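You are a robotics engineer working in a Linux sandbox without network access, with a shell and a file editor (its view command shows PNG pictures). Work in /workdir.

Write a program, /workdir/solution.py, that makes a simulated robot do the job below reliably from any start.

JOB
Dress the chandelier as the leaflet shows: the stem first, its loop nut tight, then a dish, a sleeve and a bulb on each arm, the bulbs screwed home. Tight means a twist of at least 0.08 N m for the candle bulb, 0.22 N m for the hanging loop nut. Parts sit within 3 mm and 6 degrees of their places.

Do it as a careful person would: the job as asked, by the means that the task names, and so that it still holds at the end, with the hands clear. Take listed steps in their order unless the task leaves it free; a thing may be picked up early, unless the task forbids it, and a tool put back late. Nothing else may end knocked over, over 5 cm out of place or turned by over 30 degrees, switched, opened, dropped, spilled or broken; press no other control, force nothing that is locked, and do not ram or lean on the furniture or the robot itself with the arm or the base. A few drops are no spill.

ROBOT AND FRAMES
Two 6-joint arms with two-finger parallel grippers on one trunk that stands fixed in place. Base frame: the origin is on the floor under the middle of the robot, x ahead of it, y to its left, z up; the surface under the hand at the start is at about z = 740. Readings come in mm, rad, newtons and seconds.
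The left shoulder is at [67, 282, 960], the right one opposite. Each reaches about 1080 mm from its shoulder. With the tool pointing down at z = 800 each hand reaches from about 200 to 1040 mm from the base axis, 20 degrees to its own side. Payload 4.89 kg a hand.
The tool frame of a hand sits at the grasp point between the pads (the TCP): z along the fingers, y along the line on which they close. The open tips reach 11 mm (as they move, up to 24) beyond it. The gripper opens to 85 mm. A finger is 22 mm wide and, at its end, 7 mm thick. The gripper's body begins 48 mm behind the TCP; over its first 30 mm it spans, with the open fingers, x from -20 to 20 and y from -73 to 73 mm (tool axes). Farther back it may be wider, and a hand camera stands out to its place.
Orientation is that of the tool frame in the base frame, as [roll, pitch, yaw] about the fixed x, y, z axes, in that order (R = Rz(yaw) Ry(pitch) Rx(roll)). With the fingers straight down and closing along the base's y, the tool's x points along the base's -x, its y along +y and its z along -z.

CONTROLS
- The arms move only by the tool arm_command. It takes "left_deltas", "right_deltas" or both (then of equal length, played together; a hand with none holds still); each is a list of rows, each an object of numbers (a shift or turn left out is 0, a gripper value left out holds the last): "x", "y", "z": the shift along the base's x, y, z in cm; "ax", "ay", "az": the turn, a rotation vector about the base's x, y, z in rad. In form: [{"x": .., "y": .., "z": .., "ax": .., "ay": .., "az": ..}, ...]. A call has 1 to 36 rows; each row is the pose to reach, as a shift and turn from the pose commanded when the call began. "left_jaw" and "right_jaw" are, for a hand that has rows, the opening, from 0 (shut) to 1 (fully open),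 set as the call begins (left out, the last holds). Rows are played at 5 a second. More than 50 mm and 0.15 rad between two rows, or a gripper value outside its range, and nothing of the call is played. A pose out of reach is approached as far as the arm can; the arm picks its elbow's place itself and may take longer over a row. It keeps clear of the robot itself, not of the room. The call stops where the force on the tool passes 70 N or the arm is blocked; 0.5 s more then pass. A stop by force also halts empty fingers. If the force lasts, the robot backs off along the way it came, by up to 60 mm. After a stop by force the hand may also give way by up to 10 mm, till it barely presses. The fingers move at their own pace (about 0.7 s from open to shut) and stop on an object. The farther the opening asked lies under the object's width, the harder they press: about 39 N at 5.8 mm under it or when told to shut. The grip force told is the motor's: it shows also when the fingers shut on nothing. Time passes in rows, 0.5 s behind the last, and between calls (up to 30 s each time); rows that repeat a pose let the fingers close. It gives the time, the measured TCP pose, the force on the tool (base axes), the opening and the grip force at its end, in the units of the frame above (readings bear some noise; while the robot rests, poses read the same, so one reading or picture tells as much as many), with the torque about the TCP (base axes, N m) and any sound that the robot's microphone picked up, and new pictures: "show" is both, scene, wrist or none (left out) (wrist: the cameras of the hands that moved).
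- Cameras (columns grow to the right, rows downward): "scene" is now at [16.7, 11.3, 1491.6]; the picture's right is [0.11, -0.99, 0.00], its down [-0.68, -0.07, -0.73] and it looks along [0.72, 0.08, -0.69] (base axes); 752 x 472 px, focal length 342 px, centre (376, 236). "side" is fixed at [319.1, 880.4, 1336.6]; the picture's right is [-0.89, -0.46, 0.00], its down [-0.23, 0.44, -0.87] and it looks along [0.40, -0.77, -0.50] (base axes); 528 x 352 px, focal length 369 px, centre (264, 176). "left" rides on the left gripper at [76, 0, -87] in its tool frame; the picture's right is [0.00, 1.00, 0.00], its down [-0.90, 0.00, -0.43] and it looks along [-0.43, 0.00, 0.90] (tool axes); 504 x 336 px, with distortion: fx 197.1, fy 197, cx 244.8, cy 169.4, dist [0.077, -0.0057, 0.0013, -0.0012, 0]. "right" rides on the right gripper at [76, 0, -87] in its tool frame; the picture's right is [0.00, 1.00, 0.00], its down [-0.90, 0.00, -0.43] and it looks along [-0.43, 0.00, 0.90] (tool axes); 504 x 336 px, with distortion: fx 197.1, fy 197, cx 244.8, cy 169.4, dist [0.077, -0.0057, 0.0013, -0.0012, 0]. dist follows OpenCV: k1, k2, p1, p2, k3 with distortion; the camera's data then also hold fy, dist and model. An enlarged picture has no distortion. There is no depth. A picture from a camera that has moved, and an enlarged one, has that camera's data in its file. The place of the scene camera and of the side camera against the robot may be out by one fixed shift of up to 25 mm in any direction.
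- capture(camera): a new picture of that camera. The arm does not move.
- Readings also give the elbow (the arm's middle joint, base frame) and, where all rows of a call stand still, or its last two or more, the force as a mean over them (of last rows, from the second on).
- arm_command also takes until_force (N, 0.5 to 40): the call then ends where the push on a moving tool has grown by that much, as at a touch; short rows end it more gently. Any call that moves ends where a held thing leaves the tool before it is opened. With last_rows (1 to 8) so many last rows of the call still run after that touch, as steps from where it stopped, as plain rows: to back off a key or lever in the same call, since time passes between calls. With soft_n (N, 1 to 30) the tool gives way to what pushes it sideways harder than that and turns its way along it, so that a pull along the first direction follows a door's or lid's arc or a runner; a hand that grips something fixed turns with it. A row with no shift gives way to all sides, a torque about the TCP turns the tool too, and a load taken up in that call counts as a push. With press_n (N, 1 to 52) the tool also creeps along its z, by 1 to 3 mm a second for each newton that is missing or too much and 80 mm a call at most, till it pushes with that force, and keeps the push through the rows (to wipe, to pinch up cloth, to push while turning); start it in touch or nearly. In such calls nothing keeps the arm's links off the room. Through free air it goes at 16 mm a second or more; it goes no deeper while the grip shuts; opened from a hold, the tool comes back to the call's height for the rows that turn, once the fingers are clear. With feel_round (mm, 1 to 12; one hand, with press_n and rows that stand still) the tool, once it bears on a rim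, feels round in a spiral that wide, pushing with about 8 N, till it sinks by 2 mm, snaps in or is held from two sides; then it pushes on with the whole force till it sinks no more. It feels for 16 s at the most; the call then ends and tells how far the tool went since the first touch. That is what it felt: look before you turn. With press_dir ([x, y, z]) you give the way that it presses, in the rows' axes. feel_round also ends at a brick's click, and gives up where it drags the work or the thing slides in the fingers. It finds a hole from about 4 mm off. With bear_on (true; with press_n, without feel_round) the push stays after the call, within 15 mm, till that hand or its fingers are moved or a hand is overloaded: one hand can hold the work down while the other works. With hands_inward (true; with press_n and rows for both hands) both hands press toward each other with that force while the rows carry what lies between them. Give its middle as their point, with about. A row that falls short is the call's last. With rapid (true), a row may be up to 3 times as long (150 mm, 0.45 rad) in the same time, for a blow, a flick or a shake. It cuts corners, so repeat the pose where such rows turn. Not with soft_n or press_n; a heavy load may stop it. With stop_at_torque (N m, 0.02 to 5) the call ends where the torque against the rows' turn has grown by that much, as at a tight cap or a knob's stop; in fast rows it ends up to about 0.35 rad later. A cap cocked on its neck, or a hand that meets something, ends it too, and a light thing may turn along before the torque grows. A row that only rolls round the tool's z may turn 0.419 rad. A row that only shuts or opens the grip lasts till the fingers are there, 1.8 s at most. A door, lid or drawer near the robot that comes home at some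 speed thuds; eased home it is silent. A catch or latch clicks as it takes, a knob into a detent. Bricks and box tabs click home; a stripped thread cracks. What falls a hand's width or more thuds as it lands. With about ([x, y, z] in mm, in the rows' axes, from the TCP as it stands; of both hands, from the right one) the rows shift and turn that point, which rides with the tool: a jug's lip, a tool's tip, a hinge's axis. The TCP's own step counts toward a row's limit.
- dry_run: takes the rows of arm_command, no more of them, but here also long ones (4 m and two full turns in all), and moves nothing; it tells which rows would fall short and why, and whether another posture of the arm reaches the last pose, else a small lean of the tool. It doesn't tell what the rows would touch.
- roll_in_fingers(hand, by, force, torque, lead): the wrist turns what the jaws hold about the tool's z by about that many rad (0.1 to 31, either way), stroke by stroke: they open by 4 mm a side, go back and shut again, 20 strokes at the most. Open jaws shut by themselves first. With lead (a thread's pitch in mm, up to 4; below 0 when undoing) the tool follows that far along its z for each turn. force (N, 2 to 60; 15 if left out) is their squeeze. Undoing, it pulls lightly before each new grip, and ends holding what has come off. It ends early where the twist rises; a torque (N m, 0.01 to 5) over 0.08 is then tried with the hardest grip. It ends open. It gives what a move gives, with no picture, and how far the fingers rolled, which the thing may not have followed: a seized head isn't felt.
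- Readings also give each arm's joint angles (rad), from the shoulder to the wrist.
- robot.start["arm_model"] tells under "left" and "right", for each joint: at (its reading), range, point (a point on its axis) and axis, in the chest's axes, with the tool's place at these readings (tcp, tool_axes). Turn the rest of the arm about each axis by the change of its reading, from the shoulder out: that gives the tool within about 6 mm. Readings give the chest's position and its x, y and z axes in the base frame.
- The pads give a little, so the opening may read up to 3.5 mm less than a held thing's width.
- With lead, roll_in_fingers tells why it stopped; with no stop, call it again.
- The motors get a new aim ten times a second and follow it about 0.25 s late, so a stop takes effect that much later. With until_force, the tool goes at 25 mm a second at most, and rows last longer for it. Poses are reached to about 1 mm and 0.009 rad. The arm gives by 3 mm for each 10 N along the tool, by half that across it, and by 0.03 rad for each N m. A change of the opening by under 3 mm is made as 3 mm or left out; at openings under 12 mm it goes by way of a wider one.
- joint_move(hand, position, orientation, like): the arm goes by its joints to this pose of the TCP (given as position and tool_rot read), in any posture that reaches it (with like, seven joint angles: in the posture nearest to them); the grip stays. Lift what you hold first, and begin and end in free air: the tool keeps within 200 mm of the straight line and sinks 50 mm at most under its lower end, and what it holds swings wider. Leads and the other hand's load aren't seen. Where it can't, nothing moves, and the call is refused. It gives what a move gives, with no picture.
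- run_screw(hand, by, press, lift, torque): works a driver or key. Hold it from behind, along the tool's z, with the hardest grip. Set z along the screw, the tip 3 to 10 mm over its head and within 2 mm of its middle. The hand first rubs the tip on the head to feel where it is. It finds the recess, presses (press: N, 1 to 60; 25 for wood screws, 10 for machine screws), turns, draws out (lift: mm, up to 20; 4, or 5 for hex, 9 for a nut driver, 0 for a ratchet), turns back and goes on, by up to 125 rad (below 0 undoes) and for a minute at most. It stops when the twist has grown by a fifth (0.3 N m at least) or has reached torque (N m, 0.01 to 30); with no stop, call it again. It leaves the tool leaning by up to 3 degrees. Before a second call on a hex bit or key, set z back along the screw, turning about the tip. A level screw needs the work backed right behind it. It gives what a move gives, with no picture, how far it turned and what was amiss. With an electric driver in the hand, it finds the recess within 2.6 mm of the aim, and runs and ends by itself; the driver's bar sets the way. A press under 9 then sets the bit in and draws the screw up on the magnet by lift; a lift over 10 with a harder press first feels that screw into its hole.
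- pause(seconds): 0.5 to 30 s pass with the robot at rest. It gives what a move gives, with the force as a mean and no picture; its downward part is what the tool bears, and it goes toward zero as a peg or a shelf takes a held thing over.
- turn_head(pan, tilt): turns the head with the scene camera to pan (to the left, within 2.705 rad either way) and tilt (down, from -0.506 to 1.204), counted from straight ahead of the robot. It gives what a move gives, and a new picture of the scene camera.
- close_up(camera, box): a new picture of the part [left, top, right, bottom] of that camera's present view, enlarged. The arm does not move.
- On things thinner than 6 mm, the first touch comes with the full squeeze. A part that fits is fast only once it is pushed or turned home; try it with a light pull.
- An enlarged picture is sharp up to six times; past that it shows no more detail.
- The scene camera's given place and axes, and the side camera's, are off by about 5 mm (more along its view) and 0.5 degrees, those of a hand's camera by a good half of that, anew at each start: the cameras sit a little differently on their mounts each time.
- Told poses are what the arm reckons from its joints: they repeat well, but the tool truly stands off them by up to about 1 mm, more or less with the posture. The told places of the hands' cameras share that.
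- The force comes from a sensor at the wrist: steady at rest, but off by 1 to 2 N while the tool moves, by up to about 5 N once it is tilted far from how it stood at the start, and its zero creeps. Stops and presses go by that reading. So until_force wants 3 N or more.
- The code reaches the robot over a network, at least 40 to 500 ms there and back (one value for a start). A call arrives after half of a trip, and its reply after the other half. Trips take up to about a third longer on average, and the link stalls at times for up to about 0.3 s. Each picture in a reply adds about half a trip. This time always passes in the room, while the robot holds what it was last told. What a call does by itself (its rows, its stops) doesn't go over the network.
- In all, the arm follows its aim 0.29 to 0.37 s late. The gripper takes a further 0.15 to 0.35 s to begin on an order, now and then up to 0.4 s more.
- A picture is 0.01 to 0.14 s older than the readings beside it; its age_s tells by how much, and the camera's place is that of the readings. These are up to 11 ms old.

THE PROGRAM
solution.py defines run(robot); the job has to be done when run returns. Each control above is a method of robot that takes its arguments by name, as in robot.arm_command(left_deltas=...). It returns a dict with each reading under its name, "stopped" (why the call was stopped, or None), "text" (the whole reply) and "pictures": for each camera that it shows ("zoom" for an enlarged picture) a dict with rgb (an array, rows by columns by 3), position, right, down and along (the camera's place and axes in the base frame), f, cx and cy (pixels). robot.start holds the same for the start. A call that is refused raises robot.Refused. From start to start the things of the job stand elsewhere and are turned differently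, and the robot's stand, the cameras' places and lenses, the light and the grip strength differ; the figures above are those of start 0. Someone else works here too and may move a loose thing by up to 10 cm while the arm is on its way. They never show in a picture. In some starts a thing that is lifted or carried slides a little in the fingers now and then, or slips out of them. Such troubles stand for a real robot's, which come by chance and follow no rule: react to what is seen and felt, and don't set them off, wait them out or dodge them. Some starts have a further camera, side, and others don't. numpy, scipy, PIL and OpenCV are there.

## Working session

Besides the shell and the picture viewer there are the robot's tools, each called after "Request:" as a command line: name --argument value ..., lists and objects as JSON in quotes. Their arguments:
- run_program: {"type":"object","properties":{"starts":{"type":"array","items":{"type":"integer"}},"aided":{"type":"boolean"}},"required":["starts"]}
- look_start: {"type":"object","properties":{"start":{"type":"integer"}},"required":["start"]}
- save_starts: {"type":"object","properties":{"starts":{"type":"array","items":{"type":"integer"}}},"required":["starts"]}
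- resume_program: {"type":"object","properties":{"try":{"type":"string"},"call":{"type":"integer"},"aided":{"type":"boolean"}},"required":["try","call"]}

Start 0 reads:
t: 0.0
left_position: [468.9, 307.2, 1166.0]
left_tool_rot: [3.142, 0.0, 3.14]
left_wrist_force: [0.0, 0.0, 0.0]
left_ft_torque: [0.0, 0.0, 0.0]
left_gripper_width: 85.0
left_grip_force: 0.1
left_joint angles: [-0.052, -0.209, 0.0, 1.696, 1.487, 1.571, -0.054]
left_elbow: [-28.0, 408.1, 1376.1]
right_position: [584.4, -229.6, 1160.2]
right_tool_rot: [3.14, 0.002, 3.141]
right_wrist_force: [0.0, 0.0, 0.0]
right_ft_torque: [0.0, 0.0, 0.0]
right_gripper_width: 85.0
right_grip_force: 0.1
right_joint angles: [0.106, 0.117, 0.0, 1.401, 1.52, 1.569, 0.106]
right_elbow: [109.2, -408.0, 1382.1]
chest position: [0.1, 0.2, 960.0]
chest axes: [[1.0, -0.0004, 0.0], [0.0004, 1.0, 0.0], [0.0, 0.0, 1.0]]
head pan, tilt: [0.11, 0.757]
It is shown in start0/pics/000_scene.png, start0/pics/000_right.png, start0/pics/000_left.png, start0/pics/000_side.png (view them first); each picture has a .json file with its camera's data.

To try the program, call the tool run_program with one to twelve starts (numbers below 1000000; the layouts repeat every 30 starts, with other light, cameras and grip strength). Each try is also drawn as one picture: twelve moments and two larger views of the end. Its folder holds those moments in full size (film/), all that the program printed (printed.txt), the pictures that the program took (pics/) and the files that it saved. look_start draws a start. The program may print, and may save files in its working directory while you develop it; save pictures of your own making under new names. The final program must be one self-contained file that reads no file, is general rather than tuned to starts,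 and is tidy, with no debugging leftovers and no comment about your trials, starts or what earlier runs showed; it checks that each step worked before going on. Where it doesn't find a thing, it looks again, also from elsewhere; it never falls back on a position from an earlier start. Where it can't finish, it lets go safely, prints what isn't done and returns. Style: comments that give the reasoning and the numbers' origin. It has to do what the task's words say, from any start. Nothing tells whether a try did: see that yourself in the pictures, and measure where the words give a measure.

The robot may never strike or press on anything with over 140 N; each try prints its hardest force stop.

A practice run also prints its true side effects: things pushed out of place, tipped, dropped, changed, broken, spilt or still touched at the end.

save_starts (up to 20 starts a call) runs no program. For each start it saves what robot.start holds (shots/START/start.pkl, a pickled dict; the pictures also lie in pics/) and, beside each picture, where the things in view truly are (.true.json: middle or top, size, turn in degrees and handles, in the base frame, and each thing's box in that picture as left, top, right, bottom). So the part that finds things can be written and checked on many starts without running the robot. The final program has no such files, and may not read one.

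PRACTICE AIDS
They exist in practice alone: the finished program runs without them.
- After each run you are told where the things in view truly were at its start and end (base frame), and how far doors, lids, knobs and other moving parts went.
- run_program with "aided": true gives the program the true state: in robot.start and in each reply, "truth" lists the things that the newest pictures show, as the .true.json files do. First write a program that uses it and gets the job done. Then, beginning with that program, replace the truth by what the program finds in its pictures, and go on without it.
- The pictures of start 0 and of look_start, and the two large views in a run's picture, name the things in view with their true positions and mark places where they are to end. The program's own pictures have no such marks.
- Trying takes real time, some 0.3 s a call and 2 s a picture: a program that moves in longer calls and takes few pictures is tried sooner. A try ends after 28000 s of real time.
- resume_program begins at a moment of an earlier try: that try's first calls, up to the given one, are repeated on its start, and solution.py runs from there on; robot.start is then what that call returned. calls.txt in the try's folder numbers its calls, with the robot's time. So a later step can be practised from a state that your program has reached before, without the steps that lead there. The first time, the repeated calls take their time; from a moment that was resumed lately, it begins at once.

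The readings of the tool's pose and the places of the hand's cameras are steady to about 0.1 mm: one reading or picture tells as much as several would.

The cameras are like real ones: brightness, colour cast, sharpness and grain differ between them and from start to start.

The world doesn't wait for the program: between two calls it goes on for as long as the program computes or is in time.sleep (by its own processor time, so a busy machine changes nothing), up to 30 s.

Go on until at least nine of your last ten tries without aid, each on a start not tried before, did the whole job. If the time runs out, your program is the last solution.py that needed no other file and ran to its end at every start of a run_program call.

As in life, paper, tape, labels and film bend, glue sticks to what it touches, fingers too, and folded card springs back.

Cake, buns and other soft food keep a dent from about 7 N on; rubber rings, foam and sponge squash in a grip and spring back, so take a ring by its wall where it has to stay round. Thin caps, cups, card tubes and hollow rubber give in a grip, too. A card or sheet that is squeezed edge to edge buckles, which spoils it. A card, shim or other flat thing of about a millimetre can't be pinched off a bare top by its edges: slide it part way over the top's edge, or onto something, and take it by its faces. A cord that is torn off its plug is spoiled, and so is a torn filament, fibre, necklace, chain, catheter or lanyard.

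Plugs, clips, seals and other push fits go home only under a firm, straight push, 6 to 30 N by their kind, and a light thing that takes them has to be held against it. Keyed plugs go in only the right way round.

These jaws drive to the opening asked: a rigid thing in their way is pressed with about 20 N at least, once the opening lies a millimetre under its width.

```bash
cd /workdir; ls -laR . | head -60; nproc; free -g; python3 -c "import cv2, scipy, numpy; print(cv2.__version__, scipy.__version__, numpy.__version__)"; pip list 2>/dev/null
```

```text
.:
total 16
drwxr-xr-x  4 agent agent 4096 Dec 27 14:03 .
drwxr-xr-x 22 root  root  4096 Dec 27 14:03 ..
drwxr-xr-x  2 agent agent 4096 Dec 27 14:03 pics
drwxr-xr-x  3 agent agent 4096 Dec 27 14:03 start0

./pics:
total 8
drwxr-xr-x 2 agent agent 4096 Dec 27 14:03 .
drwxr-xr-x 4 agent agent 4096 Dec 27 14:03 ..

./start0:
total 12
drwxr-xr-x 3 agent agent 4096 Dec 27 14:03 .
drwxr-xr-x 4 agent agent 4096 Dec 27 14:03 ..
drwxr-xr-x 2 agent agent 4096 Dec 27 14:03 pics

./start0/pics:
total 1336
drwxr-xr-x 2 agent agent   4096 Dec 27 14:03 .
drwxr-xr-x 3 agent agent   4096 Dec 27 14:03 ..
-rw-r--r-- 1 agent agent    273 Jan  1  1970 000_left.json
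-rw-r--r-- 1 agent agent 238980 Jan  1  1970 000_left.png
-rw-r--r-- 1 agent agent    273 Jan  1  1970 000_right.json
-rw-r--r-- 1 agent agent 282636 Jan  1  1970 000_right.png
-rw-r--r-- 1 agent agent    193 Jan  1  1970 000_scene.json
-rw-r--r-- 1 agent agent 507499 Jan  1  1970 000_scene.png
-rw-r--r-- 1 agent agent    197 Jan  1  1970 000_side.json
-rw-r--r-- 1 agent agent 306853 Jan  1  1970 000_side.png
2
               total        used        free      shared  buff/cache   available
Mem:               3           0           3           0           0           3
Swap:              0           0           0
4.12.0 1.16.1 2.3.5
```

View /workdir/start0/pics/000_scene.png

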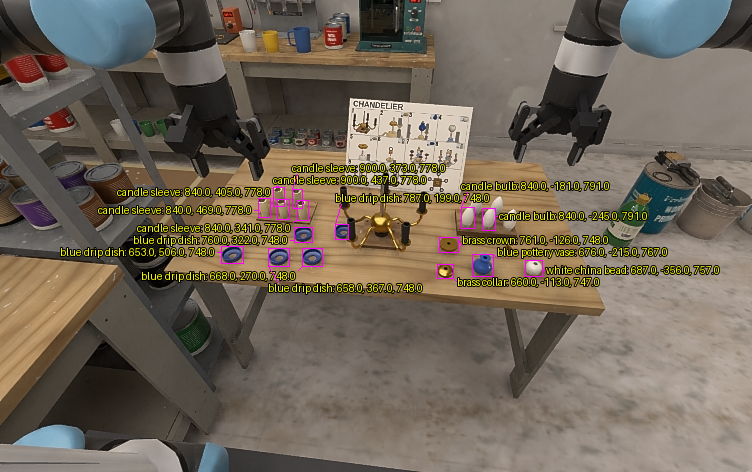

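View /workdir/start0/pics/000_right.png

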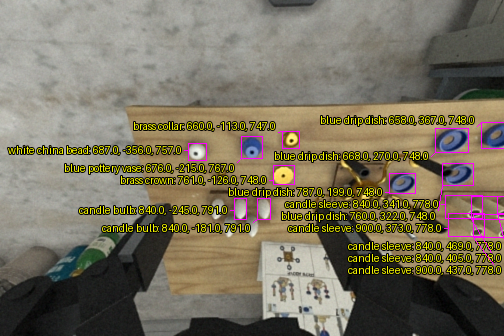

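View /workdir/start0/pics/000_left.png

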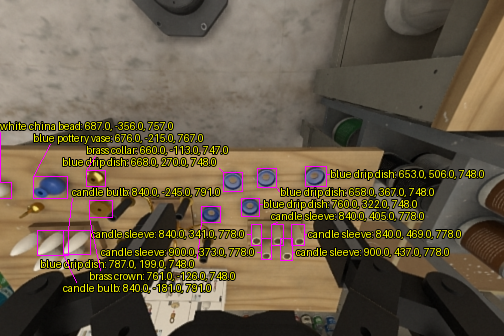

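View /workdir/start0/pics/000_side.png

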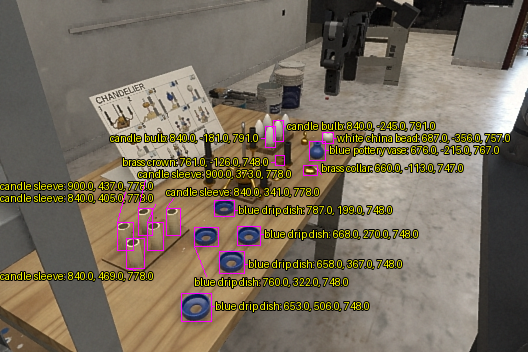

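Request:
save_starts --starts '[0,1,2,3,4,5,6,7,8,9,10,11,12,13,14,15,16,17,18,19]'

```text
shots/0: start.pkl, pics/000_scene.true.json, pics/000_right.true.json, pics/000_left.true.json, pics/000_side.true.json
shots/1: start.pkl, pics/000_scene.true.json, pics/000_right.true.json, pics/000_left.true.json, pics/000_side.true.json
shots/2: start.pkl, pics/000_scene.true.json, pics/000_right.true.json, pics/000_left.true.json, pics/000_side.true.json
shots/3: start.pkl, pics/000_scene.true.json, pics/000_right.true.json, pics/000_left.true.json, pics/000_side.true.json
shots/4: start.pkl, pics/000_scene.true.json, pics/000_right.true.json, pics/000_left.true.json, pics/000_side.true.json
shots/5: start.pkl, pics/000_scene.true.json, pics/000_right.true.json, pics/000_left.true.json, pics/000_side.true.json
shots/6: start.pkl, pics/000_scene.true.json, pics/000_right.true.json, pics/000_left.true.json, pics/000_side.true.json
shots/7: start.pkl, pics/000_scene.true.json, pics/000_right.true.json, pics/000_left.true.json, pics/000_side.true.json
shots/8: start.pkl, pics/000_scene.true.json, pics/000_right.true.json, pics/000_left.true.json, pics/000_side.true.json
shots/9: start.pkl, pics/000_scene.true.json, pics/000_right.true.json, pics/000_left.true.json, pics/000_side.true.json
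shots/10: start.pkl, pics/000_scene.true.json, pics/000_right.true.json, pics/000_left.true.json, pics/000_side.true.json
shots/11: start.pkl, pics/000_scene.true.json, pics/000_right.true.json, pics/000_left.true.json, pics/000_side.true.json
shots/12: start.pkl, pics/000_scene.true.json, pics/000_right.true.json, pics/000_left.true.json, pics/000_side.true.json
shots/13: start.pkl, pics/000_scene.true.json, pics/000_right.true.json, pics/000_left.true.json, pics/000_side.true.json
shots/14: start.pkl, pics/000_scene.true.json, pics/000_right.true.json, pics/000_left.true.json, pics/000_side.true.json
shots/15: start.pkl, pics/000_scene.true.json, pics/000_right.true.json, pics/000_left.true.json, pics/000_side.true.json
shots/16: start.pkl, pics/000_scene.true.json, pics/000_right.true.json, pics/000_left.true.json, pics/000_side.true.json
shots/17: start.pkl, pics/000_scene.true.json, pics/000_right.true.json, pics/000_left.true.json, pics/000_side.true.json
shots/18: start.pkl, pics/000_scene.true.json, pics/000_right.true.json, pics/000_left.true.json, pics/000_side.true.json
shots/19: start.pkl, pics/000_scene.true.json, pics/000_right.true.json, pics/000_left.true.json, pics/000_side.true.json
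```

```bash
cd /workdir; cat start0/pics/*.json; ls -R shots | head -40; df -h /workdir /tmp
```

```text
{"position": [392.6, 307.5, 1252.8], "right": [0.0021, 1.0, -0.0009], "down": [0.9024, -0.0015, 0.4309], "along": [0.4309, -0.0018, -0.9024], "f": 197.1, "cx": 244.8, "cy": 169.4, "fy": 197.0, "dist": [0.077, -0.0057, 0.0013, -0.0012, 0], "model": "radial", "age_s": 0.048}{"position": [507.2, -229.2, 1246.4], "right": [0.0013, 1.0, 0.0004], "down": [0.9016, -0.0013, 0.4325], "along": [0.4325, -0.0002, -0.9016], "f": 197.1, "cx": 244.8, "cy": 169.4, "fy": 197.0, "dist": [0.077, -0.0057, 0.0013, -0.0012, 0], "model": "radial", "age_s": 0.042}{"position": [16.7, 11.3, 1491.6], "right": [0.1088, -0.9941, 0.0], "down": [-0.6834, -0.0748, -0.7262], "along": [0.7219, 0.079, -0.6875], "f": 342.1, "cx": 376.0, "cy": 236.0, "age_s": 0.035}{"position": [319.1, 880.4, 1336.6], "right": [-0.8876, -0.4606, 0.0], "down": [-0.2303, 0.4438, -0.8661], "along": [0.3989, -0.7687, -0.4999], "f": 369.3, "cx": 264.0, "cy": 176.0, "age_s": 0.095}shots:
0
1
10
11
12
13
14
15
16
17
18
19
2
3
4
5
6
7
8
9

shots/0:
pics
start.pkl

shots/0/pics:
000_left.json
000_left.png
000_left.true.json
000_right.json
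000_right.png
000_right.true.json
000_scene.json
000_scene.png
000_scene.true.json
000_side.json
000_side.png
000_side.true.json

Filesystem      Size  Used Avail Use% Mounted on
/dev/vda        252G  1.4G   80G   2% /
/dev/vda        252G  1.4G   80G   2% /
```

Request:
save_starts --starts '[20,21,22,23,24,25,26,27,28,29,30,31,32,33,34,35,36,37,38,39]'

```text
shots/20: start.pkl, pics/000_scene.true.json, pics/000_right.true.json, pics/000_left.true.json, pics/000_side.true.json
shots/21: start.pkl, pics/000_scene.true.json, pics/000_right.true.json, pics/000_left.true.json, pics/000_side.true.json
shots/22: start.pkl, pics/000_scene.true.json, pics/000_right.true.json, pics/000_left.true.json, pics/000_side.true.json
shots/23: start.pkl, pics/000_scene.true.json, pics/000_right.true.json, pics/000_left.true.json, pics/000_side.true.json
shots/24: start.pkl, pics/000_scene.true.json, pics/000_right.true.json, pics/000_left.true.json, pics/000_side.true.json
shots/25: start.pkl, pics/000_scene.true.json, pics/000_right.true.json, pics/000_left.true.json, pics/000_side.true.json
shots/26: start.pkl, pics/000_scene.true.json, pics/000_right.true.json, pics/000_left.true.json, pics/000_side.true.json
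shots/27: start.pkl, pics/000_scene.true.json, pics/000_right.true.json, pics/000_left.true.json, pics/000_side.true.json
shots/28: start.pkl, pics/000_scene.true.json, pics/000_right.true.json, pics/000_left.true.json, pics/000_side.true.json
shots/29: start.pkl, pics/000_scene.true.json, pics/000_right.true.json, pics/000_left.true.json, pics/000_side.true.json
shots/30: start.pkl, pics/000_scene.true.json, pics/000_right.true.json, pics/000_left.true.json, pics/000_side.true.json
shots/31: start.pkl, pics/000_scene.true.json, pics/000_right.true.json, pics/000_left.true.json, pics/000_side.true.json
shots/32: start.pkl, pics/000_scene.true.json, pics/000_right.true.json, pics/000_left.true.json, pics/000_side.true.json
shots/33: start.pkl, pics/000_scene.true.json, pics/000_right.true.json, pics/000_left.true.json, pics/000_side.true.json
shots/34: start.pkl, pics/000_scene.true.json, pics/000_right.true.json, pics/000_left.true.json, pics/000_side.true.json
shots/35: start.pkl, pics/000_scene.true.json, pics/000_right.true.json, pics/000_left.true.json, pics/000_side.true.json
shots/36: start.pkl, pics/000_scene.true.json, pics/000_right.true.json, pics/000_left.true.json, pics/000_side.true.json
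shots/37: start.pkl, pics/000_scene.true.json, pics/000_right.true.json, pics/000_left.true.json, pics/000_side.true.json
shots/38: start.pkl, pics/000_scene.true.json, pics/000_right.true.json, pics/000_left.true.json, pics/000_side.true.json
shots/39: start.pkl, pics/000_scene.true.json, pics/000_right.true.json, pics/000_left.true.json, pics/000_side.true.json
```

```bash
cd /workdir; cat shots/0/pics/000_scene.true.json; echo; python3 -c "
import pickle
s=pickle.load(open('shots/0/start.pkl','rb'))
for k,v in s.items():
    if k=='pictures':
        for c,p in v.items(): print(c,{a:(b.shape if hasattr(b,'shape') else b) for a,b in p.items()})
    else: print(k,':',v)
"
```

```text
{"time_s": 0.0, "things": [{"name": "blue drip dish", "centre": [787.0, 199.0, 748.0], "size": [56.0, 56.0, 16.0], "yaw": -70.0, "tilt": 0, "foot_top_z": [740.0, 756.0], "box": [335, 224, 348, 239]}, {"name": "candle sleeve", "centre": [840.0, 469.0, 778.0], "size": [28.0, 26.0, 60.0], "yaw": -90.0, "tilt": 0, "foot_top_z": [748.0, 808.0], "box": [258, 198, 270, 217]}, {"name": "blue drip dish", "centre": [668.0, 270.0, 748.0], "size": [56.0, 56.0, 16.0], "yaw": -115.0, "tilt": 0, "foot_top_z": [740.0, 756.0], "box": [302, 248, 322, 266]}, {"name": "candle sleeve", "centre": [840.0, 405.0, 778.0], "size": [28.0, 26.0, 60.0], "yaw": -90.0, "tilt": 0, "foot_top_z": [748.0, 808.0], "box": [277, 199, 289, 219]}, {"name": "blue drip dish", "centre": [653.0, 506.0, 748.0], "size": [56.0, 56.0, 16.0], "yaw": -92.0, "tilt": 0, "foot_top_z": [740.0, 756.0], "box": [221, 246, 243, 263]}, {"name": "candle sleeve", "centre": [840.0, 341.0, 778.0], "size": [28.0, 26.0, 60.0], "yaw": -90.0, "tilt": 0, "foot_top_z": [748.0, 808.0], "box": [297, 200, 308, 220]}, {"name": "blue drip dish", "centre": [760.0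, 322.0, 748.0], "size": [56.0, 56.0, 16.0], "yaw": -67.0, "tilt": 0, "foot_top_z": [740.0, 756.0], "box": [294, 227, 312, 242]}, {"name": "candle sleeve", "centre": [900.0, 437.0, 778.0], "size": [28.0, 26.0, 60.0], "yaw": -90.0, "tilt": 0, "foot_top_z": [748.0, 808.0], "box": [273, 187, 284, 206]}, {"name": "blue drip dish", "centre": [658.0, 367.0, 748.0], "size": [56.0, 56.0, 16.0], "yaw": -92.0, "tilt": 0, "foot_top_z": [740.0, 756.0], "box": [268, 248, 289, 266]}, {"name": "candle sleeve", "centre": [900.0, 373.0, 778.0], "size": [28.0, 26.0, 60.0], "yaw": -90.0, "tilt": 0, "foot_top_z": [748.0, 808.0], "box": [292, 189, 302, 208]}, {"name": "brass collar", "centre": [660.0, -113.0, 747.0], "size": [44.0, 42.0, 15.0], "yaw": -93.0, "tilt": 0, "foot_top_z": [740.0, 755.0], "box": [437, 264, 453, 278]}, {"name": "blue pottery vase", "centre": [676.0, -215.0, 767.0], "size": [54.0, 51.0, 55.0], "yaw": -77.0, "tilt": 0, "foot_top_z": [740.0, 795.0], "box": [472, 254, 493, 276]}, {"name": "white china bead", "centre": [687.0, -356.0, 757.0], "size": [42.0, 40.0, 35.0], "yaw": -99.0, "tilt": 0, "foot_top_z": [740.0, 775.0], "box": [525, 260, 542, 276]}, {"name": "brass crown", "centre": [761.0, -126.0, 748.0], "size": [56.0, 53.0, 15.0], "yaw": -90.0, "tilt": 0, "foot_top_z": [740.0, 755.0], "box": [439, 237, 458, 252]}, {"name": "candle bulb", "centre": [840.0, -181.0, 791.0], "size": [34.0, 34.0, 94.0], "yaw": -90.0, "tilt": 0, "foot_top_z": [743.0, 838.0], "box": [461, 207, 474, 228]}, {"name": "candle bulb", "centre": [840.0, -245.0, 791.0], "size": [34.0, 34.0, 94.0], "yaw": -90.0, "tilt": 0, "foot_top_z": [743.0, 838.0], "box": [482, 208, 495, 230]}]}
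stopped : None
text : t: 0.0
left_position: [468.9, 307.2, 1166.0]
left_tool_rot: [3.142, 0.0, 3.14]
left_wrist_force: [0.0, 0.0, 0.0]
left_ft_torque: [0.0, 0.0, 0.0]
left_gripper_width: 85.0
left_grip_force: 0.1
left_joint angles: [-0.052, -0.209, 0.0, 1.696, 1.487, 1.571, -0.054]
left_elbow: [-28.0, 408.1, 1376.1]
right_position: [584.4, -229.6, 1160.2]
right_tool_rot: [3.14, 0.002, 3.141]
right_wrist_force: [0.0, 0.0, 0.0]
right_ft_torque: [0.0, 0.0, 0.0]
right_gripper_width: 85.0
right_grip_force: 0.1
right_joint angles: [0.106, 0.117, 0.0, 1.401, 1.52, 1.569, 0.106]
right_elbow: [109.2, -408.0, 1382.1]
chest position: [0.1, 0.2, 960.0]
chest axes: [[1.0, -0.0004, 0.0], [0.0004, 1.0, 0.0], [0.0, 0.0, 1.0]]
head pan, tilt: [0.11, 0.757]
t : 0.0
left_position : [468.9, 307.2, 1166.0]
left_tool_rot : [3.142, 0.0, 3.14]
left_wrist_force : [0.0, 0.0, 0.0]
left_ft_torque : [0.0, 0.0, 0.0]
left_gripper_width : 85.0
left_grip_force : 0.1
left_joint angles : [-0.052, -0.209, 0.0, 1.696, 1.487, 1.571, -0.054]
left_elbow : [-28.0, 408.1, 1376.1]
right_position : [584.4, -229.6, 1160.2]
right_tool_rot : [3.14, 0.002, 3.141]
right_wrist_force : [0.0, 0.0, 0.0]
right_ft_torque : [0.0, 0.0, 0.0]
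right_gripper_width : 85.0
right_grip_force : 0.1
right_joint angles : [0.106, 0.117, 0.0, 1.401, 1.52, 1.569, 0.106]
right_elbow : [109.2, -408.0, 1382.1]
chest position : [0.1, 0.2, 960.0]
chest axes : [[1.0, -0.0004, 0.0], [0.0004, 1.0, 0.0], [0.0, 0.0, 1.0]]
head pan, tilt : [0.11, 0.757]
scene {'position': (3,), 'right': (3,), 'down': (3,), 'along': (3,), 'f': 342.1, 'cx': 376.0, 'cy': 236.0, 'age_s': 0.035, 'rgb': (472, 752, 3)}
right {'position': (3,), 'right': (3,), 'down': (3,), 'along': (3,), 'f': 197.1, 'cx': 244.8, 'cy': 169.4, 'fy': 197.0, 'dist': (5,), 'model': 'radial', 'age_s': 0.042, 'rgb': (336, 504, 3)}
left {'position': (3,), 'right': (3,), 'down': (3,), 'along': (3,), 'f': 197.1, 'cx': 244.8, 'cy': 169.4, 'fy': 197.0, 'dist': (5,), 'model': 'radial', 'age_s': 0.048, 'rgb': (336, 504, 3)}
side {'position': (3,), 'right': (3,), 'down': (3,), 'along': (3,), 'f': 369.3, 'cx': 264.0, 'cy': 176.0, 'age_s': 0.095, 'rgb': (352, 528, 3)}
arm_model : {'left': {'at': [-0.05236, -0.20926, 0.0, 1.69698, 1.4872, 1.57097, -0.05341], 'range': [[-2.96706, 2.96706], [-1.65806, 1.95477], [0.0, 0.0], [0.03491, 2.86234], [-1.15192, 4.76475], [-2.96706, 2.96706], [-3.05433, 3.05433]], 'point': [[60.0, 420.0, 0.0], [67.2, 282.2, 0.0], [67.2, 282.2, 0.0], [-27.8, 408.4, 415.7], [362.3, 428.8, 448.3], [368.9, 302.0, 448.3], [468.8, 307.3, 348.3]], 'axis': [[0.0, 0.0, -1.0], [-0.0524, 0.9986, 0.0], [0.0, 0.0, 0.0], [-0.0524, 0.9986, 0.0], [0.0524, -0.9986, 0.0], [0.9986, 0.0524, -0.0004], [0.0004, -0.0001, 1.0]], 'slides': [False, False, False, False, False, False, False], 'tcp': [468.7, 307.3, 206.2], 'tool_axes': [[-1.0, 0.001, 0.0004], [0.001, 1.0, 0.0001], [-0.0004, 0.0001, -1.0]]}, 'right': {'at': [0.10577, 0.11746, 0.0, 1.40185, 1.52071, 1.56957, 0.10612], 'range': [[-2.96706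, 2.96706], [-1.65806, 1.95477], [0.0, 0.0], [0.03491, 2.86234], [-1.15192, 4.76475], [-2.96706, 2.96706], [-3.05433, 3.05433]], 'point': [[60.0, -420.0, 0.0], [45.4, -282.8, 0.0], [45.4, -282.8, 0.0], [108.8, -407.8, 422.1], [498.1, -366.4, 442.3], [484.6, -240.1, 442.3], [584.2, -229.4, 342.4]], 'axis': [[0.0, 0.0, 1.0], [-0.1056, 0.9944, 0.0], [0.0, 0.0, 0.0], [-0.1056, 0.9944, 0.0], [0.1056, -0.9944, 0.0], [-0.9944, -0.1056, -0.0015], [0.0014, 0.0013, -1.0]], 'slides': [False, False, False, False, False, False, False], 'tcp': [584.4, -229.3, 200.4], 'tool_axes': [[-1.0, 0.0003, -0.0014], [0.0003, 1.0, 0.0013], [0.0014, 0.0013, -1.0]]}}
```

```bash
cd /workdir; cat > mont.py <<'E'
import sys,cv2,numpy as np
def mont(ims,cols,size=None):
    if size is None: size=(ims[0].shape[1],ims[0].shape[0])
    ims=[cv2.resize(i,size,interpolation=cv2.INTER_AREA if i.shape[1]>size[0] else cv2.INTER_CUBIC) for i in ims]
    while len(ims)%cols: ims.append(np.zeros_like(ims[0]))
    return np.vstack([np.hstack(ims[i:i+cols]) for i in range(0,len(ims),cols)])
if __name__=='__main__':
    out=sys.argv[1]; cols=int(sys.argv[2]); w=int(sys.argv[3])
    ims=[cv2.imread(f) for f in sys.argv[4:]]
    h=int(w*ims[0].shape[0]/ims[0].shape[1])
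    cv2.imwrite(out,mont(ims,cols,(w,h)))
E
mkdir -p v; python3 - <<'E'
import cv2,pickle,numpy as np
from mont import mont
for k in range(2):
    ims=[]
    for s in range(15*k,15*k+15):
        st=pickle.load(open(f'shots/{s}/start.pkl','rb'))
        im=st['pictures']['scene']['rgb'][:,:,::-1].copy()
        im=im[60:380,110:650].copy()
        cv2.putText(im,str(s),(5,25),0,0.9,(0,255,255),2)
        ims.append(im)
    cv2.imwrite(f'v/m{k}.png',mont(ims,3))
E
```

```text
(no output)
```

View /workdir/v/m0.png

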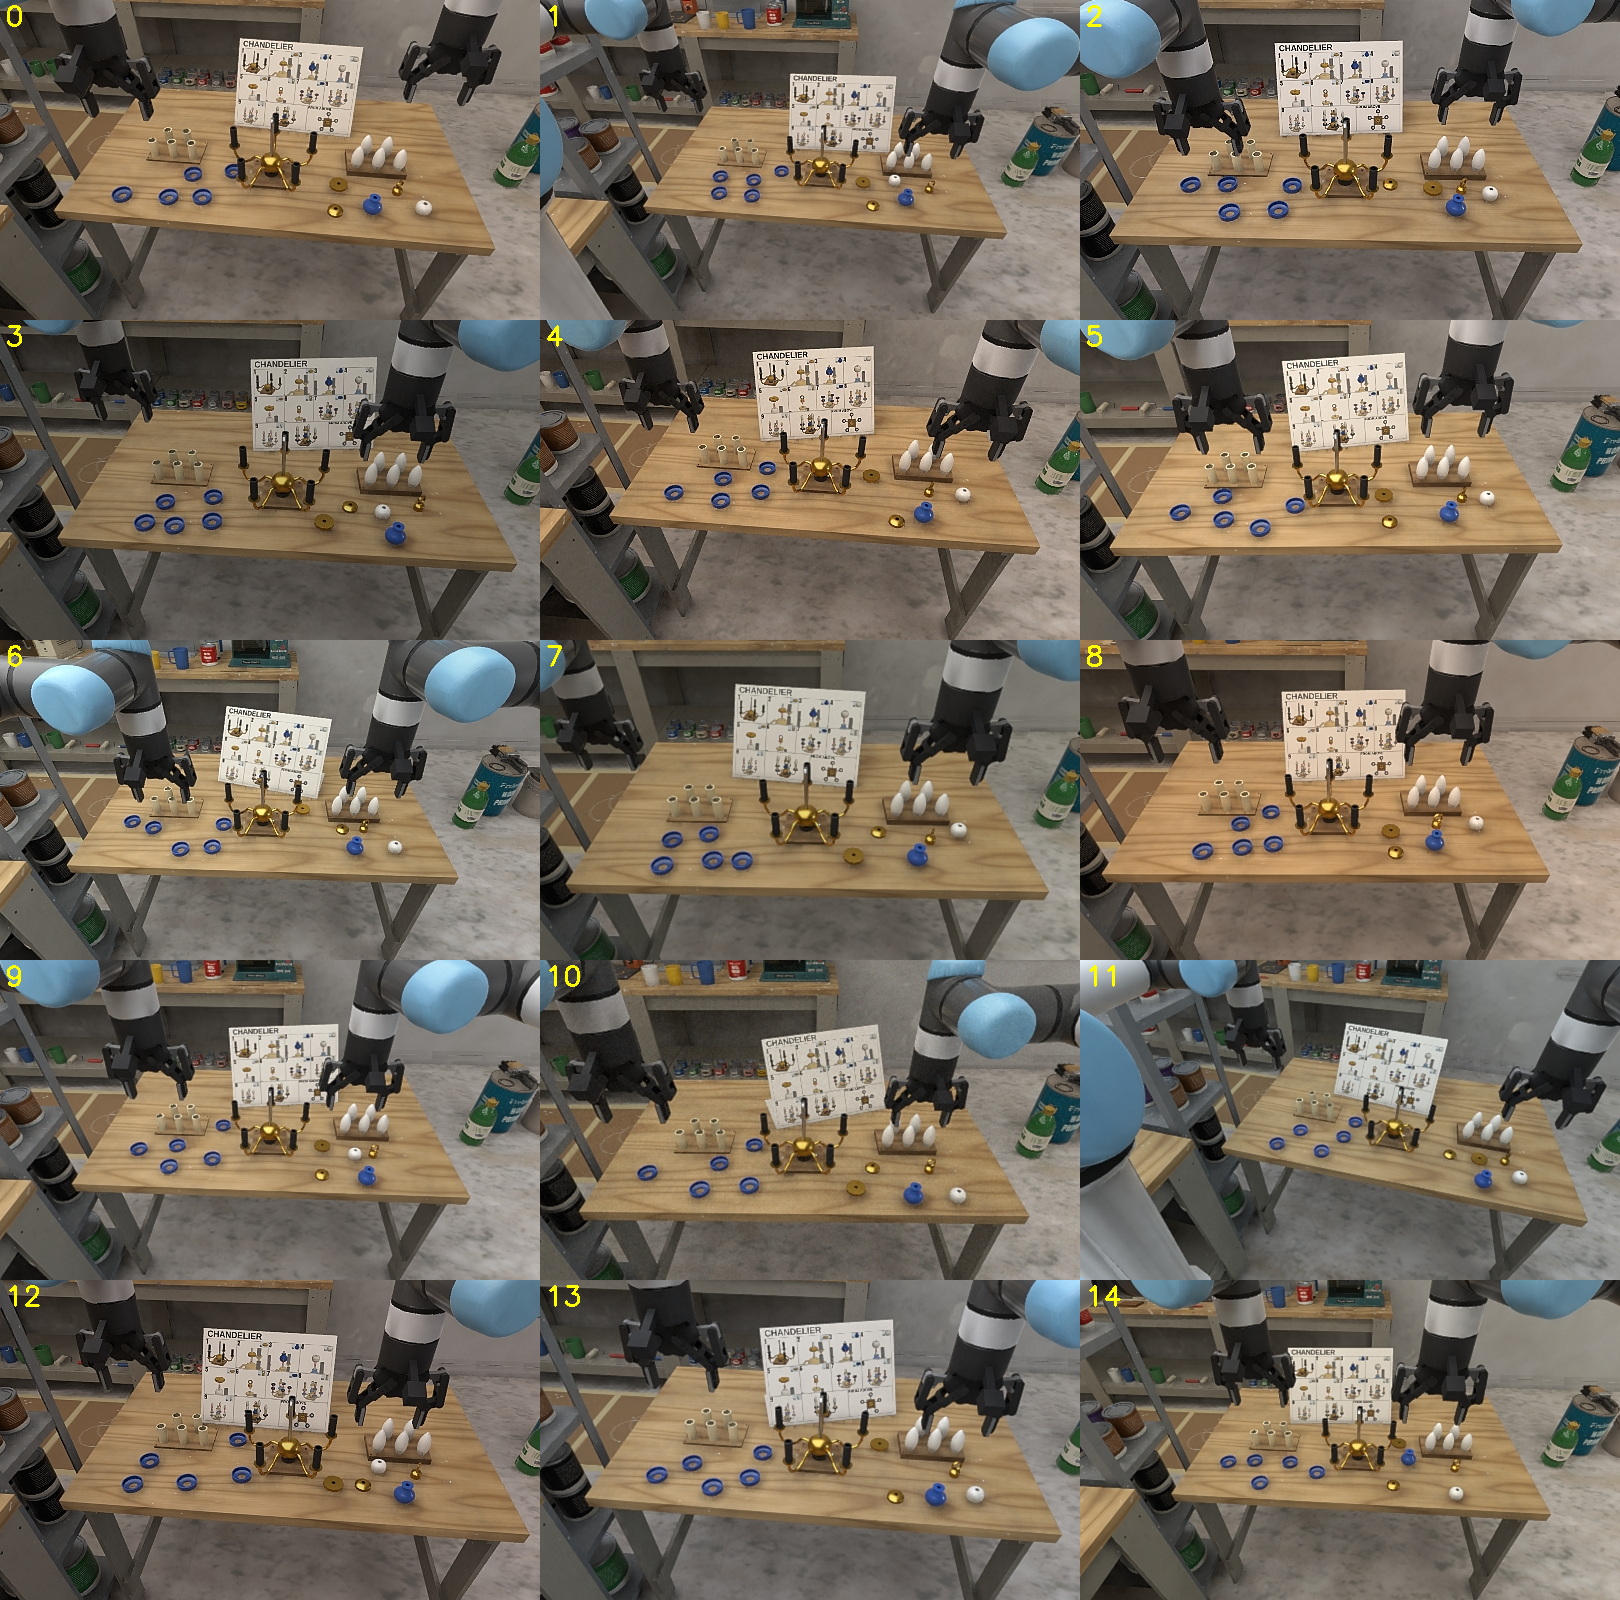

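View /workdir/v/m1.png

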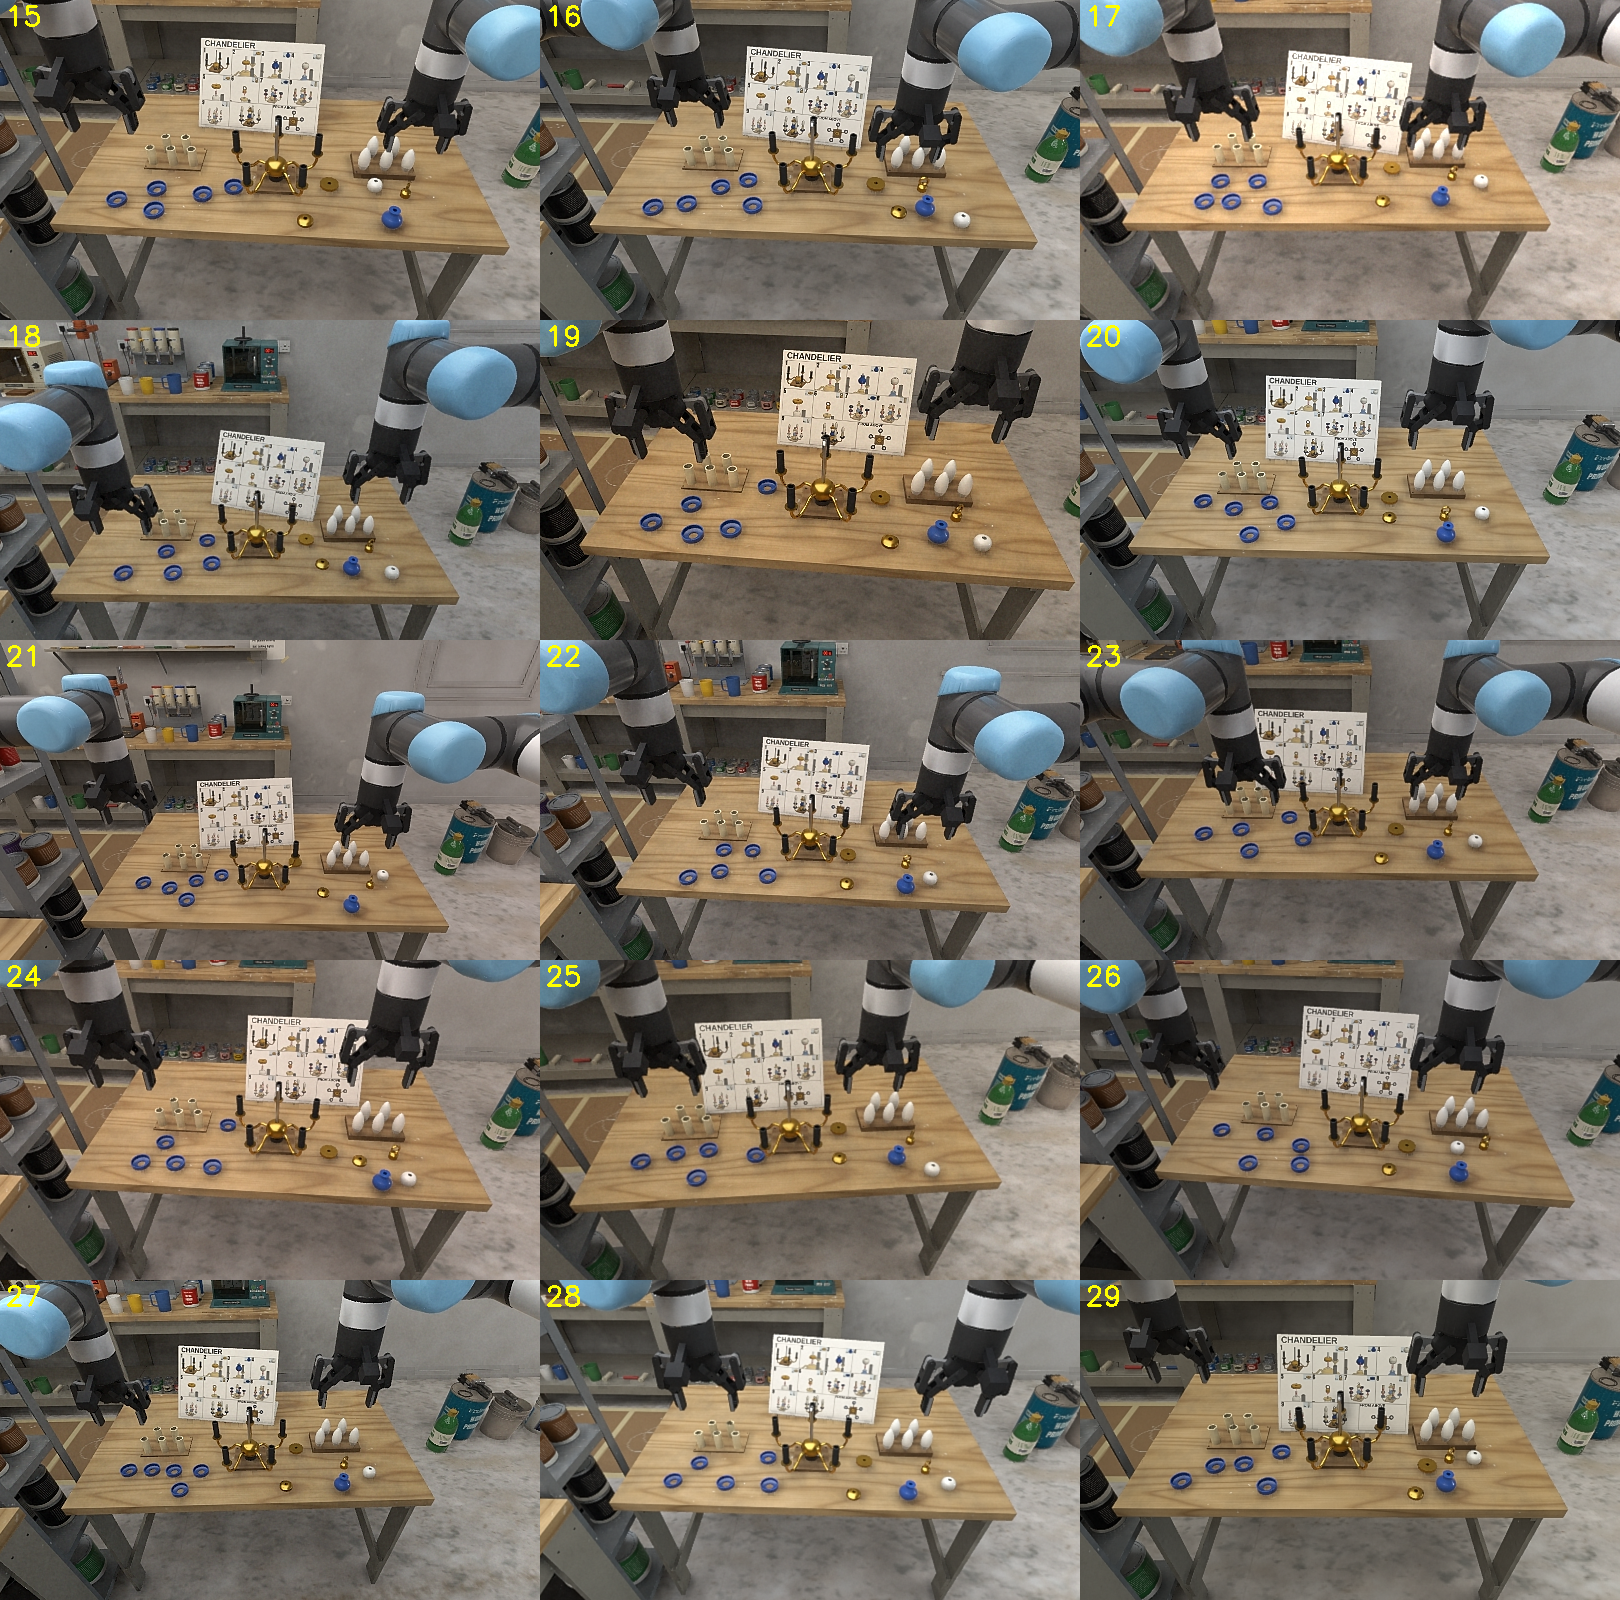

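```bash
cd /workdir; python3 - <<'E'
import json,glob,collections,numpy as np
D=collections.defaultdict(list)
for s in range(40):
    seen={}
    for f in glob.glob(f'shots/{s}/pics/*.true.json'):
        for t in json.load(open(f))['things']:
            seen[(t['name'],tuple(t['centre']))]=t
    for t in seen.values(): D[t['name']].append((s,t))
for n,l in D.items():
    c=np.array([t['centre'] for s,t in l]); sz=np.array([t['size'] for s,t in l])
    print(n,len(l),c.min(0),c.max(0),sz.min(0),sz.max(0), set(k for s,t in l for k in t), min(t['yaw'] for s,t in l), max(t['yaw'] for s,t in l))
for n,l in D.items():
    if len(l)<30:
        for s,t in l: print(s,t)
import pickle
for s in range(40):
    st=pickle.load(open(f'shots/{s}/start.pkl','rb'))
    p=st['pictures']
    print(s,st['left_position'],st['right_position'],st['head pan, tilt'],list(p),p['scene']['f'],p['scene']['rgb'].shape,p['left']['f'],p['left']['rgb'].shape,p['scene']['position'])
E
cat > solution.py <<'E'
import numpy as np, cv2
def run(robot):
    r=robot.close_up(camera='scene',box=[335,90,485,200])
    print(r['text'])
    r=robot.close_up(camera='scene',box=[325,165,445,260])
    r=robot.close_up(camera='scene',box=[425,190,555,290])
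    r=robot.close_up(camera='scene',box=[215,180,355,275])
    print({k:(v.shape if hasattr(v,'shape') and v.size>9 else v) for k,v in r['pictures']['zoom'].items()})
    r=robot.close_up(camera='side',box=[80,60,240,200])
    r=robot.close_up(camera='side',box=[190,110,350,230])
E
```

```text
blue drip dish 200 [645.  88. 748.] [919. 506. 748.] [56. 56. 16.] [56. 56. 16.] {'name', 'centre', 'foot_top_z', 'box', 'yaw', 'tilt', 'size'} -127.0 -52.0
candle sleeve 200 [840. 241. 778.] [950. 469. 778.] [28. 26. 60.] [28. 26. 60.] {'name', 'centre', 'foot_top_z', 'box', 'yaw', 'tilt', 'size'} -90.0 -90.0
brass collar 40 [ 660. -248.  747.] [836. -56. 747.] [44. 42. 15.] [44. 42. 15.] {'name', 'centre', 'foot_top_z', 'box', 'yaw', 'tilt', 'size'} -120.0 -52.0
blue pottery vase 40 [ 672. -334.  767.] [ 832. -151.  767.] [54. 51. 55.] [54. 51. 55.] {'name', 'centre', 'foot_top_z', 'box', 'yaw', 'tilt', 'size'} -112.0 -59.0
white china bead 40 [ 624. -423.  757.] [ 841. -227.  757.] [42. 40. 35.] [42. 40. 35.] {'name', 'centre', 'foot_top_z', 'box', 'yaw', 'tilt', 'size'} -125.0 -57.0
brass crown 40 [ 714. -274.  748.] [930. -90. 748.] [56. 53. 15.] [56. 53. 15.] {'name', 'centre', 'foot_top_z', 'box', 'yaw', 'tilt', 'size'} -125.0 -53.0
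candle bulb 80 [ 840. -345.  791.] [ 890. -181.  791.] [34. 34. 94.] [34. 34. 94.] {'name', 'centre', 'foot_top_z', 'box', 'yaw', 'tilt', 'size'} -90.0 -90.0
0 [468.9, 307.2, 1166.0] [584.4, -229.6, 1160.2] [0.11, 0.757] ['scene', 'right', 'left', 'side'] 342.1 (472, 752, 3) 197.1 (336, 504, 3) [  16.7   11.3 1491.6]
1 [637.7, 380.2, 1124.1] [520.2, -207.8, 1117.1] [0.105, 0.742] ['scene', 'right', 'left', 'side'] 291.6 (472, 752, 3) 197.1 (336, 504, 3) [  17.7   10.8 1493.3]
2 [537.5, 255.9, 1092.2] [615.4, -203.6, 1111.9] [0.028, 0.721] ['scene', 'right', 'left', 'side'] 380.0 (472, 752, 3) 197.1 (336, 504, 3) [  19.5    2.8 1495.4]
3 [658.2, 351.0, 1107.6] [537.4, -158.8, 1122.2] [0.063, 0.742] ['scene', 'right', 'left', 'side'] 363.6 (472, 752, 3) 197.1 (336, 504, 3) [  18.1    6.6 1493.3]
4 [577.6, 324.3, 1097.0] [511.8, -228.3, 1119.6] [0.094, 0.763] ['scene', 'right', 'left', 'side'] 347.8 (472, 752, 3) 197.1 (336, 504, 3) [  16.6    9.7 1491.2]
5 [523.7, 198.9, 1129.1] [531.6, -177.3, 1155.2] [-0.003, 0.742] ['scene', 'right', 'left', 'side'] 363.1 (472, 752, 3) 197.1 (336, 504, 3) [ 1.8300e+01 -3.0000e-01  1.4933e+03]
6 [516.2, 217.7, 1104.8] [521.2, -205.8, 1128.0] [0.03, 0.712] ['scene', 'right', 'left', 'side'] 313.9 (472, 752, 3) 197.1 (336, 504, 3) [  20.     3.2 1496.6]
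7 [661.4, 410.3, 1077.7] [526.0, -194.7, 1148.6] [0.028, 0.719] ['scene', 'right', 'left', 'side'] 379.3 (472, 752, 3) 197.1 (336, 504, 3) [  19.6    3.  1495.7]
8 [508.6, 235.3, 1183.2] [533.8, -171.7, 1164.0] [0.0, 0.721] ['scene', 'right', 'left', 'side'] 358.3 (472, 752, 3) 197.1 (336, 504, 3) [ 1.9600e+01 -1.0000e-01  1.4956e+03]
9 [511.1, 230.5, 1163.2] [541.6, -143.6, 1126.6] [0.038, 0.728] ['scene', 'right', 'left', 'side'] 315.7 (472, 752, 3) 197.1 (336, 504, 3) [  19.1    4.  1494.9]
10 [481.0, 288.1, 1165.7] [591.3, -205.5, 1076.5] [0.019, 0.675] ['scene', 'right', 'left', 'side'] 357.2 (472, 752, 3) 197.1 (336, 504, 3) [  22.1    2.1 1500.3]
11 [613.1, 385.7, 1122.9] [512.1, -228.1, 1150.1] [0.253, 0.737] ['scene', 'right', 'left', 'side'] 290.5 (472, 752, 3) 197.1 (336, 504, 3) [  15.3   26.1 1493.8]
12 [572.9, 309.1, 1143.6] [543.5, -136.2, 1115.3] [0.096, 0.719] ['scene', 'right', 'left', 'side'] 373.0 (472, 752, 3) 197.1 (336, 504, 3) [  19.2   10.2 1495.8]
13 [511.3, 229.5, 1179.1] [522.6, -201.8, 1117.6] [0.098, 0.738] ['scene', 'right', 'left', 'side'] 382.7 (472, 752, 3) 197.1 (336, 504, 3) [  18.    10.3 1493.7]
14 [515.9, 219.4, 1175.1] [463.4, -102.1, 1186.1] [0.07, 0.728] ['scene', 'right', 'left', 'side'] 304.2 (472, 752, 3) 197.1 (336, 504, 3) [  18.9    7.4 1494.8]
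15 [480.3, 288.6, 1170.1] [573.5, -231.7, 1084.3] [0.073, 0.731] ['scene', 'right', 'left', 'side'] 369.6 (472, 752, 3) 197.1 (336, 504, 3) [  18.6    7.7 1494.4]
16 [619.9, 256.1, 1094.2] [540.5, -149.3, 1087.9] [0.047, 0.738] ['scene', 'right', 'left', 'side'] 352.7 (472, 752, 3) 197.1 (336, 504, 3) [  18.4    4.8 1493.7]
17 [511.8, 229.0, 1125.5] [535.3, -166.4, 1089.9] [0.002, 0.738] ['scene', 'right', 'left', 'side'] 344.8 (472, 752, 3) 197.1 (336, 504, 3) [1.8500e+01 3.0000e-01 1.4937e+03]
18 [488.8, 274.6, 1106.9] [516.3, -219.0, 1162.7] [0.007, 0.581] ['scene', 'right', 'left', 'side'] 321.8 (472, 752, 3) 197.1 (336, 504, 3) [2.6800e+01 7.0000e-01 1.5108e+03]
19 [499.7, 252.4, 1139.9] [530.7, -180.2, 1181.1] [0.087, 0.731] ['scene', 'right', 'left', 'side'] 391.1 (472, 752, 3) 197.1 (336, 504, 3) [  18.6    9.1 1494.5]
20 [580.4, 281.9, 1103.4] [535.7, -164.4, 1162.8] [0.035, 0.723] ['scene', 'right', 'left', 'side'] 338.3 (472, 752, 3) 197.1 (336, 504, 3) [  19.4    3.7 1495.4]
21 [574.0, 335.0, 1170.1] [522.2, -203.0, 1146.0] [0.019, 0.539] ['scene', 'right', 'left', 'side'] 281.5 (472, 752, 3) 197.1 (336, 504, 3) [  28.5    2.2 1515.6]
22 [494.1, 264.9, 1178.8] [519.3, -211.6, 1098.8] [0.051, 0.642] ['scene', 'right', 'left', 'side'] 306.5 (472, 752, 3) 197.1 (336, 504, 3) [  23.7    5.5 1504. ]
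23 [526.7, 191.9, 1095.7] [565.4, -187.4, 1083.3] [0.005, 0.723] ['scene', 'right', 'left', 'side'] 317.1 (472, 752, 3) 197.1 (336, 504, 3) [1.9300e+01 6.0000e-01 1.4953e+03]
24 [517.3, 295.7, 1161.3] [540.0, -149.4, 1171.5] [0.059, 0.73] ['scene', 'right', 'left', 'side'] 338.1 (472, 752, 3) 197.1 (336, 504, 3) [  18.9    6.3 1494.6]
25 [524.7, 195.8, 1134.8] [531.6, -179.5, 1121.5] [-0.066, 0.757] ['scene', 'right', 'left', 'side'] 332.1 (472, 752, 3) 197.1 (336, 504, 3) [  17.1   -6.8 1491.6]
26 [578.3, 372.6, 1099.5] [544.3, -134.6, 1145.8] [0.091, 0.752] ['scene', 'right', 'left', 'side'] 332.3 (472, 752, 3) 197.1 (336, 504, 3) [  17.2    9.4 1492.2]
27 [577.8, 299.7, 1108.8] [530.5, -181.8, 1173.3] [-0.035, 0.738] ['scene', 'right', 'left', 'side'] 296.6 (472, 752, 3) 197.1 (336, 504, 3) [  18.4   -3.6 1493.6]
28 [518.8, 212.6, 1166.7] [514.2, -222.7, 1167.1] [0.031, 0.726] ['scene', 'right', 'left', 'side'] 320.6 (472, 752, 3) 197.1 (336, 504, 3) [  19.2    3.4 1495. ]
29 [627.1, 324.9, 1133.1] [536.6, -161.5, 1161.9] [0.012, 0.737] ['scene', 'right', 'left', 'side'] 366.8 (472, 752, 3) 197.1 (336, 504, 3) [1.8600e+01 1.3000e+00 1.4938e+03]
30 [508.4, 236.2, 1140.2] [549.2, -111.4, 1140.1] [0.033, 0.756] ['scene', 'right', 'left', 'side'] 350.2 (472, 752, 3) 197.1 (336, 504, 3) [  17.4    3.3 1491.9]
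31 [510.7, 231.1, 1141.2] [594.7, -195.7, 1119.3] [0.051, 0.728] ['scene', 'right', 'left', 'side'] 359.5 (472, 752, 3) 197.1 (336, 504, 3) [  18.9    5.3 1494.8]
32 [510.6, 231.2, 1077.1] [665.8, -251.5, 1078.3] [0.115, 0.745] ['scene', 'right', 'left', 'side'] 325.0 (472, 752, 3) 197.1 (336, 504, 3) [  17.4   11.9 1492.9]
33 [511.5, 229.3, 1165.9] [536.9, -161.0, 1174.2] [0.017, 0.73] ['scene', 'right', 'left', 'side'] 298.6 (472, 752, 3) 197.1 (336, 504, 3) [  19.     1.8 1494.5]
34 [586.8, 344.3, 1176.9] [523.8, -200.0, 1155.0] [0.077, 0.74] ['scene', 'right', 'left', 'side'] 303.2 (472, 752, 3) 197.1 (336, 504, 3) [  18.     8.1 1493.4]
35 [496.1, 261.0, 1116.6] [528.3, -188.0, 1183.7] [0.082, 0.737] ['scene', 'right', 'left', 'side'] 381.4 (472, 752, 3) 197.1 (336, 504, 3) [  18.2    8.6 1493.8]
36 [522.6, 203.3, 1110.3] [518.9, -211.6, 1128.2] [-0.03, 0.759] ['scene', 'right', 'left', 'side'] 313.4 (472, 752, 3) 197.1 (336, 504, 3) [  17.2   -3.1 1491.6]
37 [515.3, 220.7, 1100.7] [543.1, -138.3, 1141.3] [0.033, 0.73] ['scene', 'right', 'left', 'side'] 340.6 (472, 752, 3) 197.1 (336, 504, 3) [  19.     3.4 1494.6]
38 [528.7, 298.6, 1172.5] [529.6, -183.5, 1162.3] [-0.003, 0.709] ['scene', 'right', 'left', 'side'] 308.4 (472, 752, 3) 197.1 (336, 504, 3) [ 2.0300e+01 -5.0000e-01  1.4968e+03]
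39 [637.8, 334.0, 1092.7] [547.0, -121.6, 1118.4] [0.094, 0.738] ['scene', 'right', 'left', 'side'] 296.1 (472, 752, 3) 197.1 (336, 504, 3) [  18.     9.9 1493.7]
```

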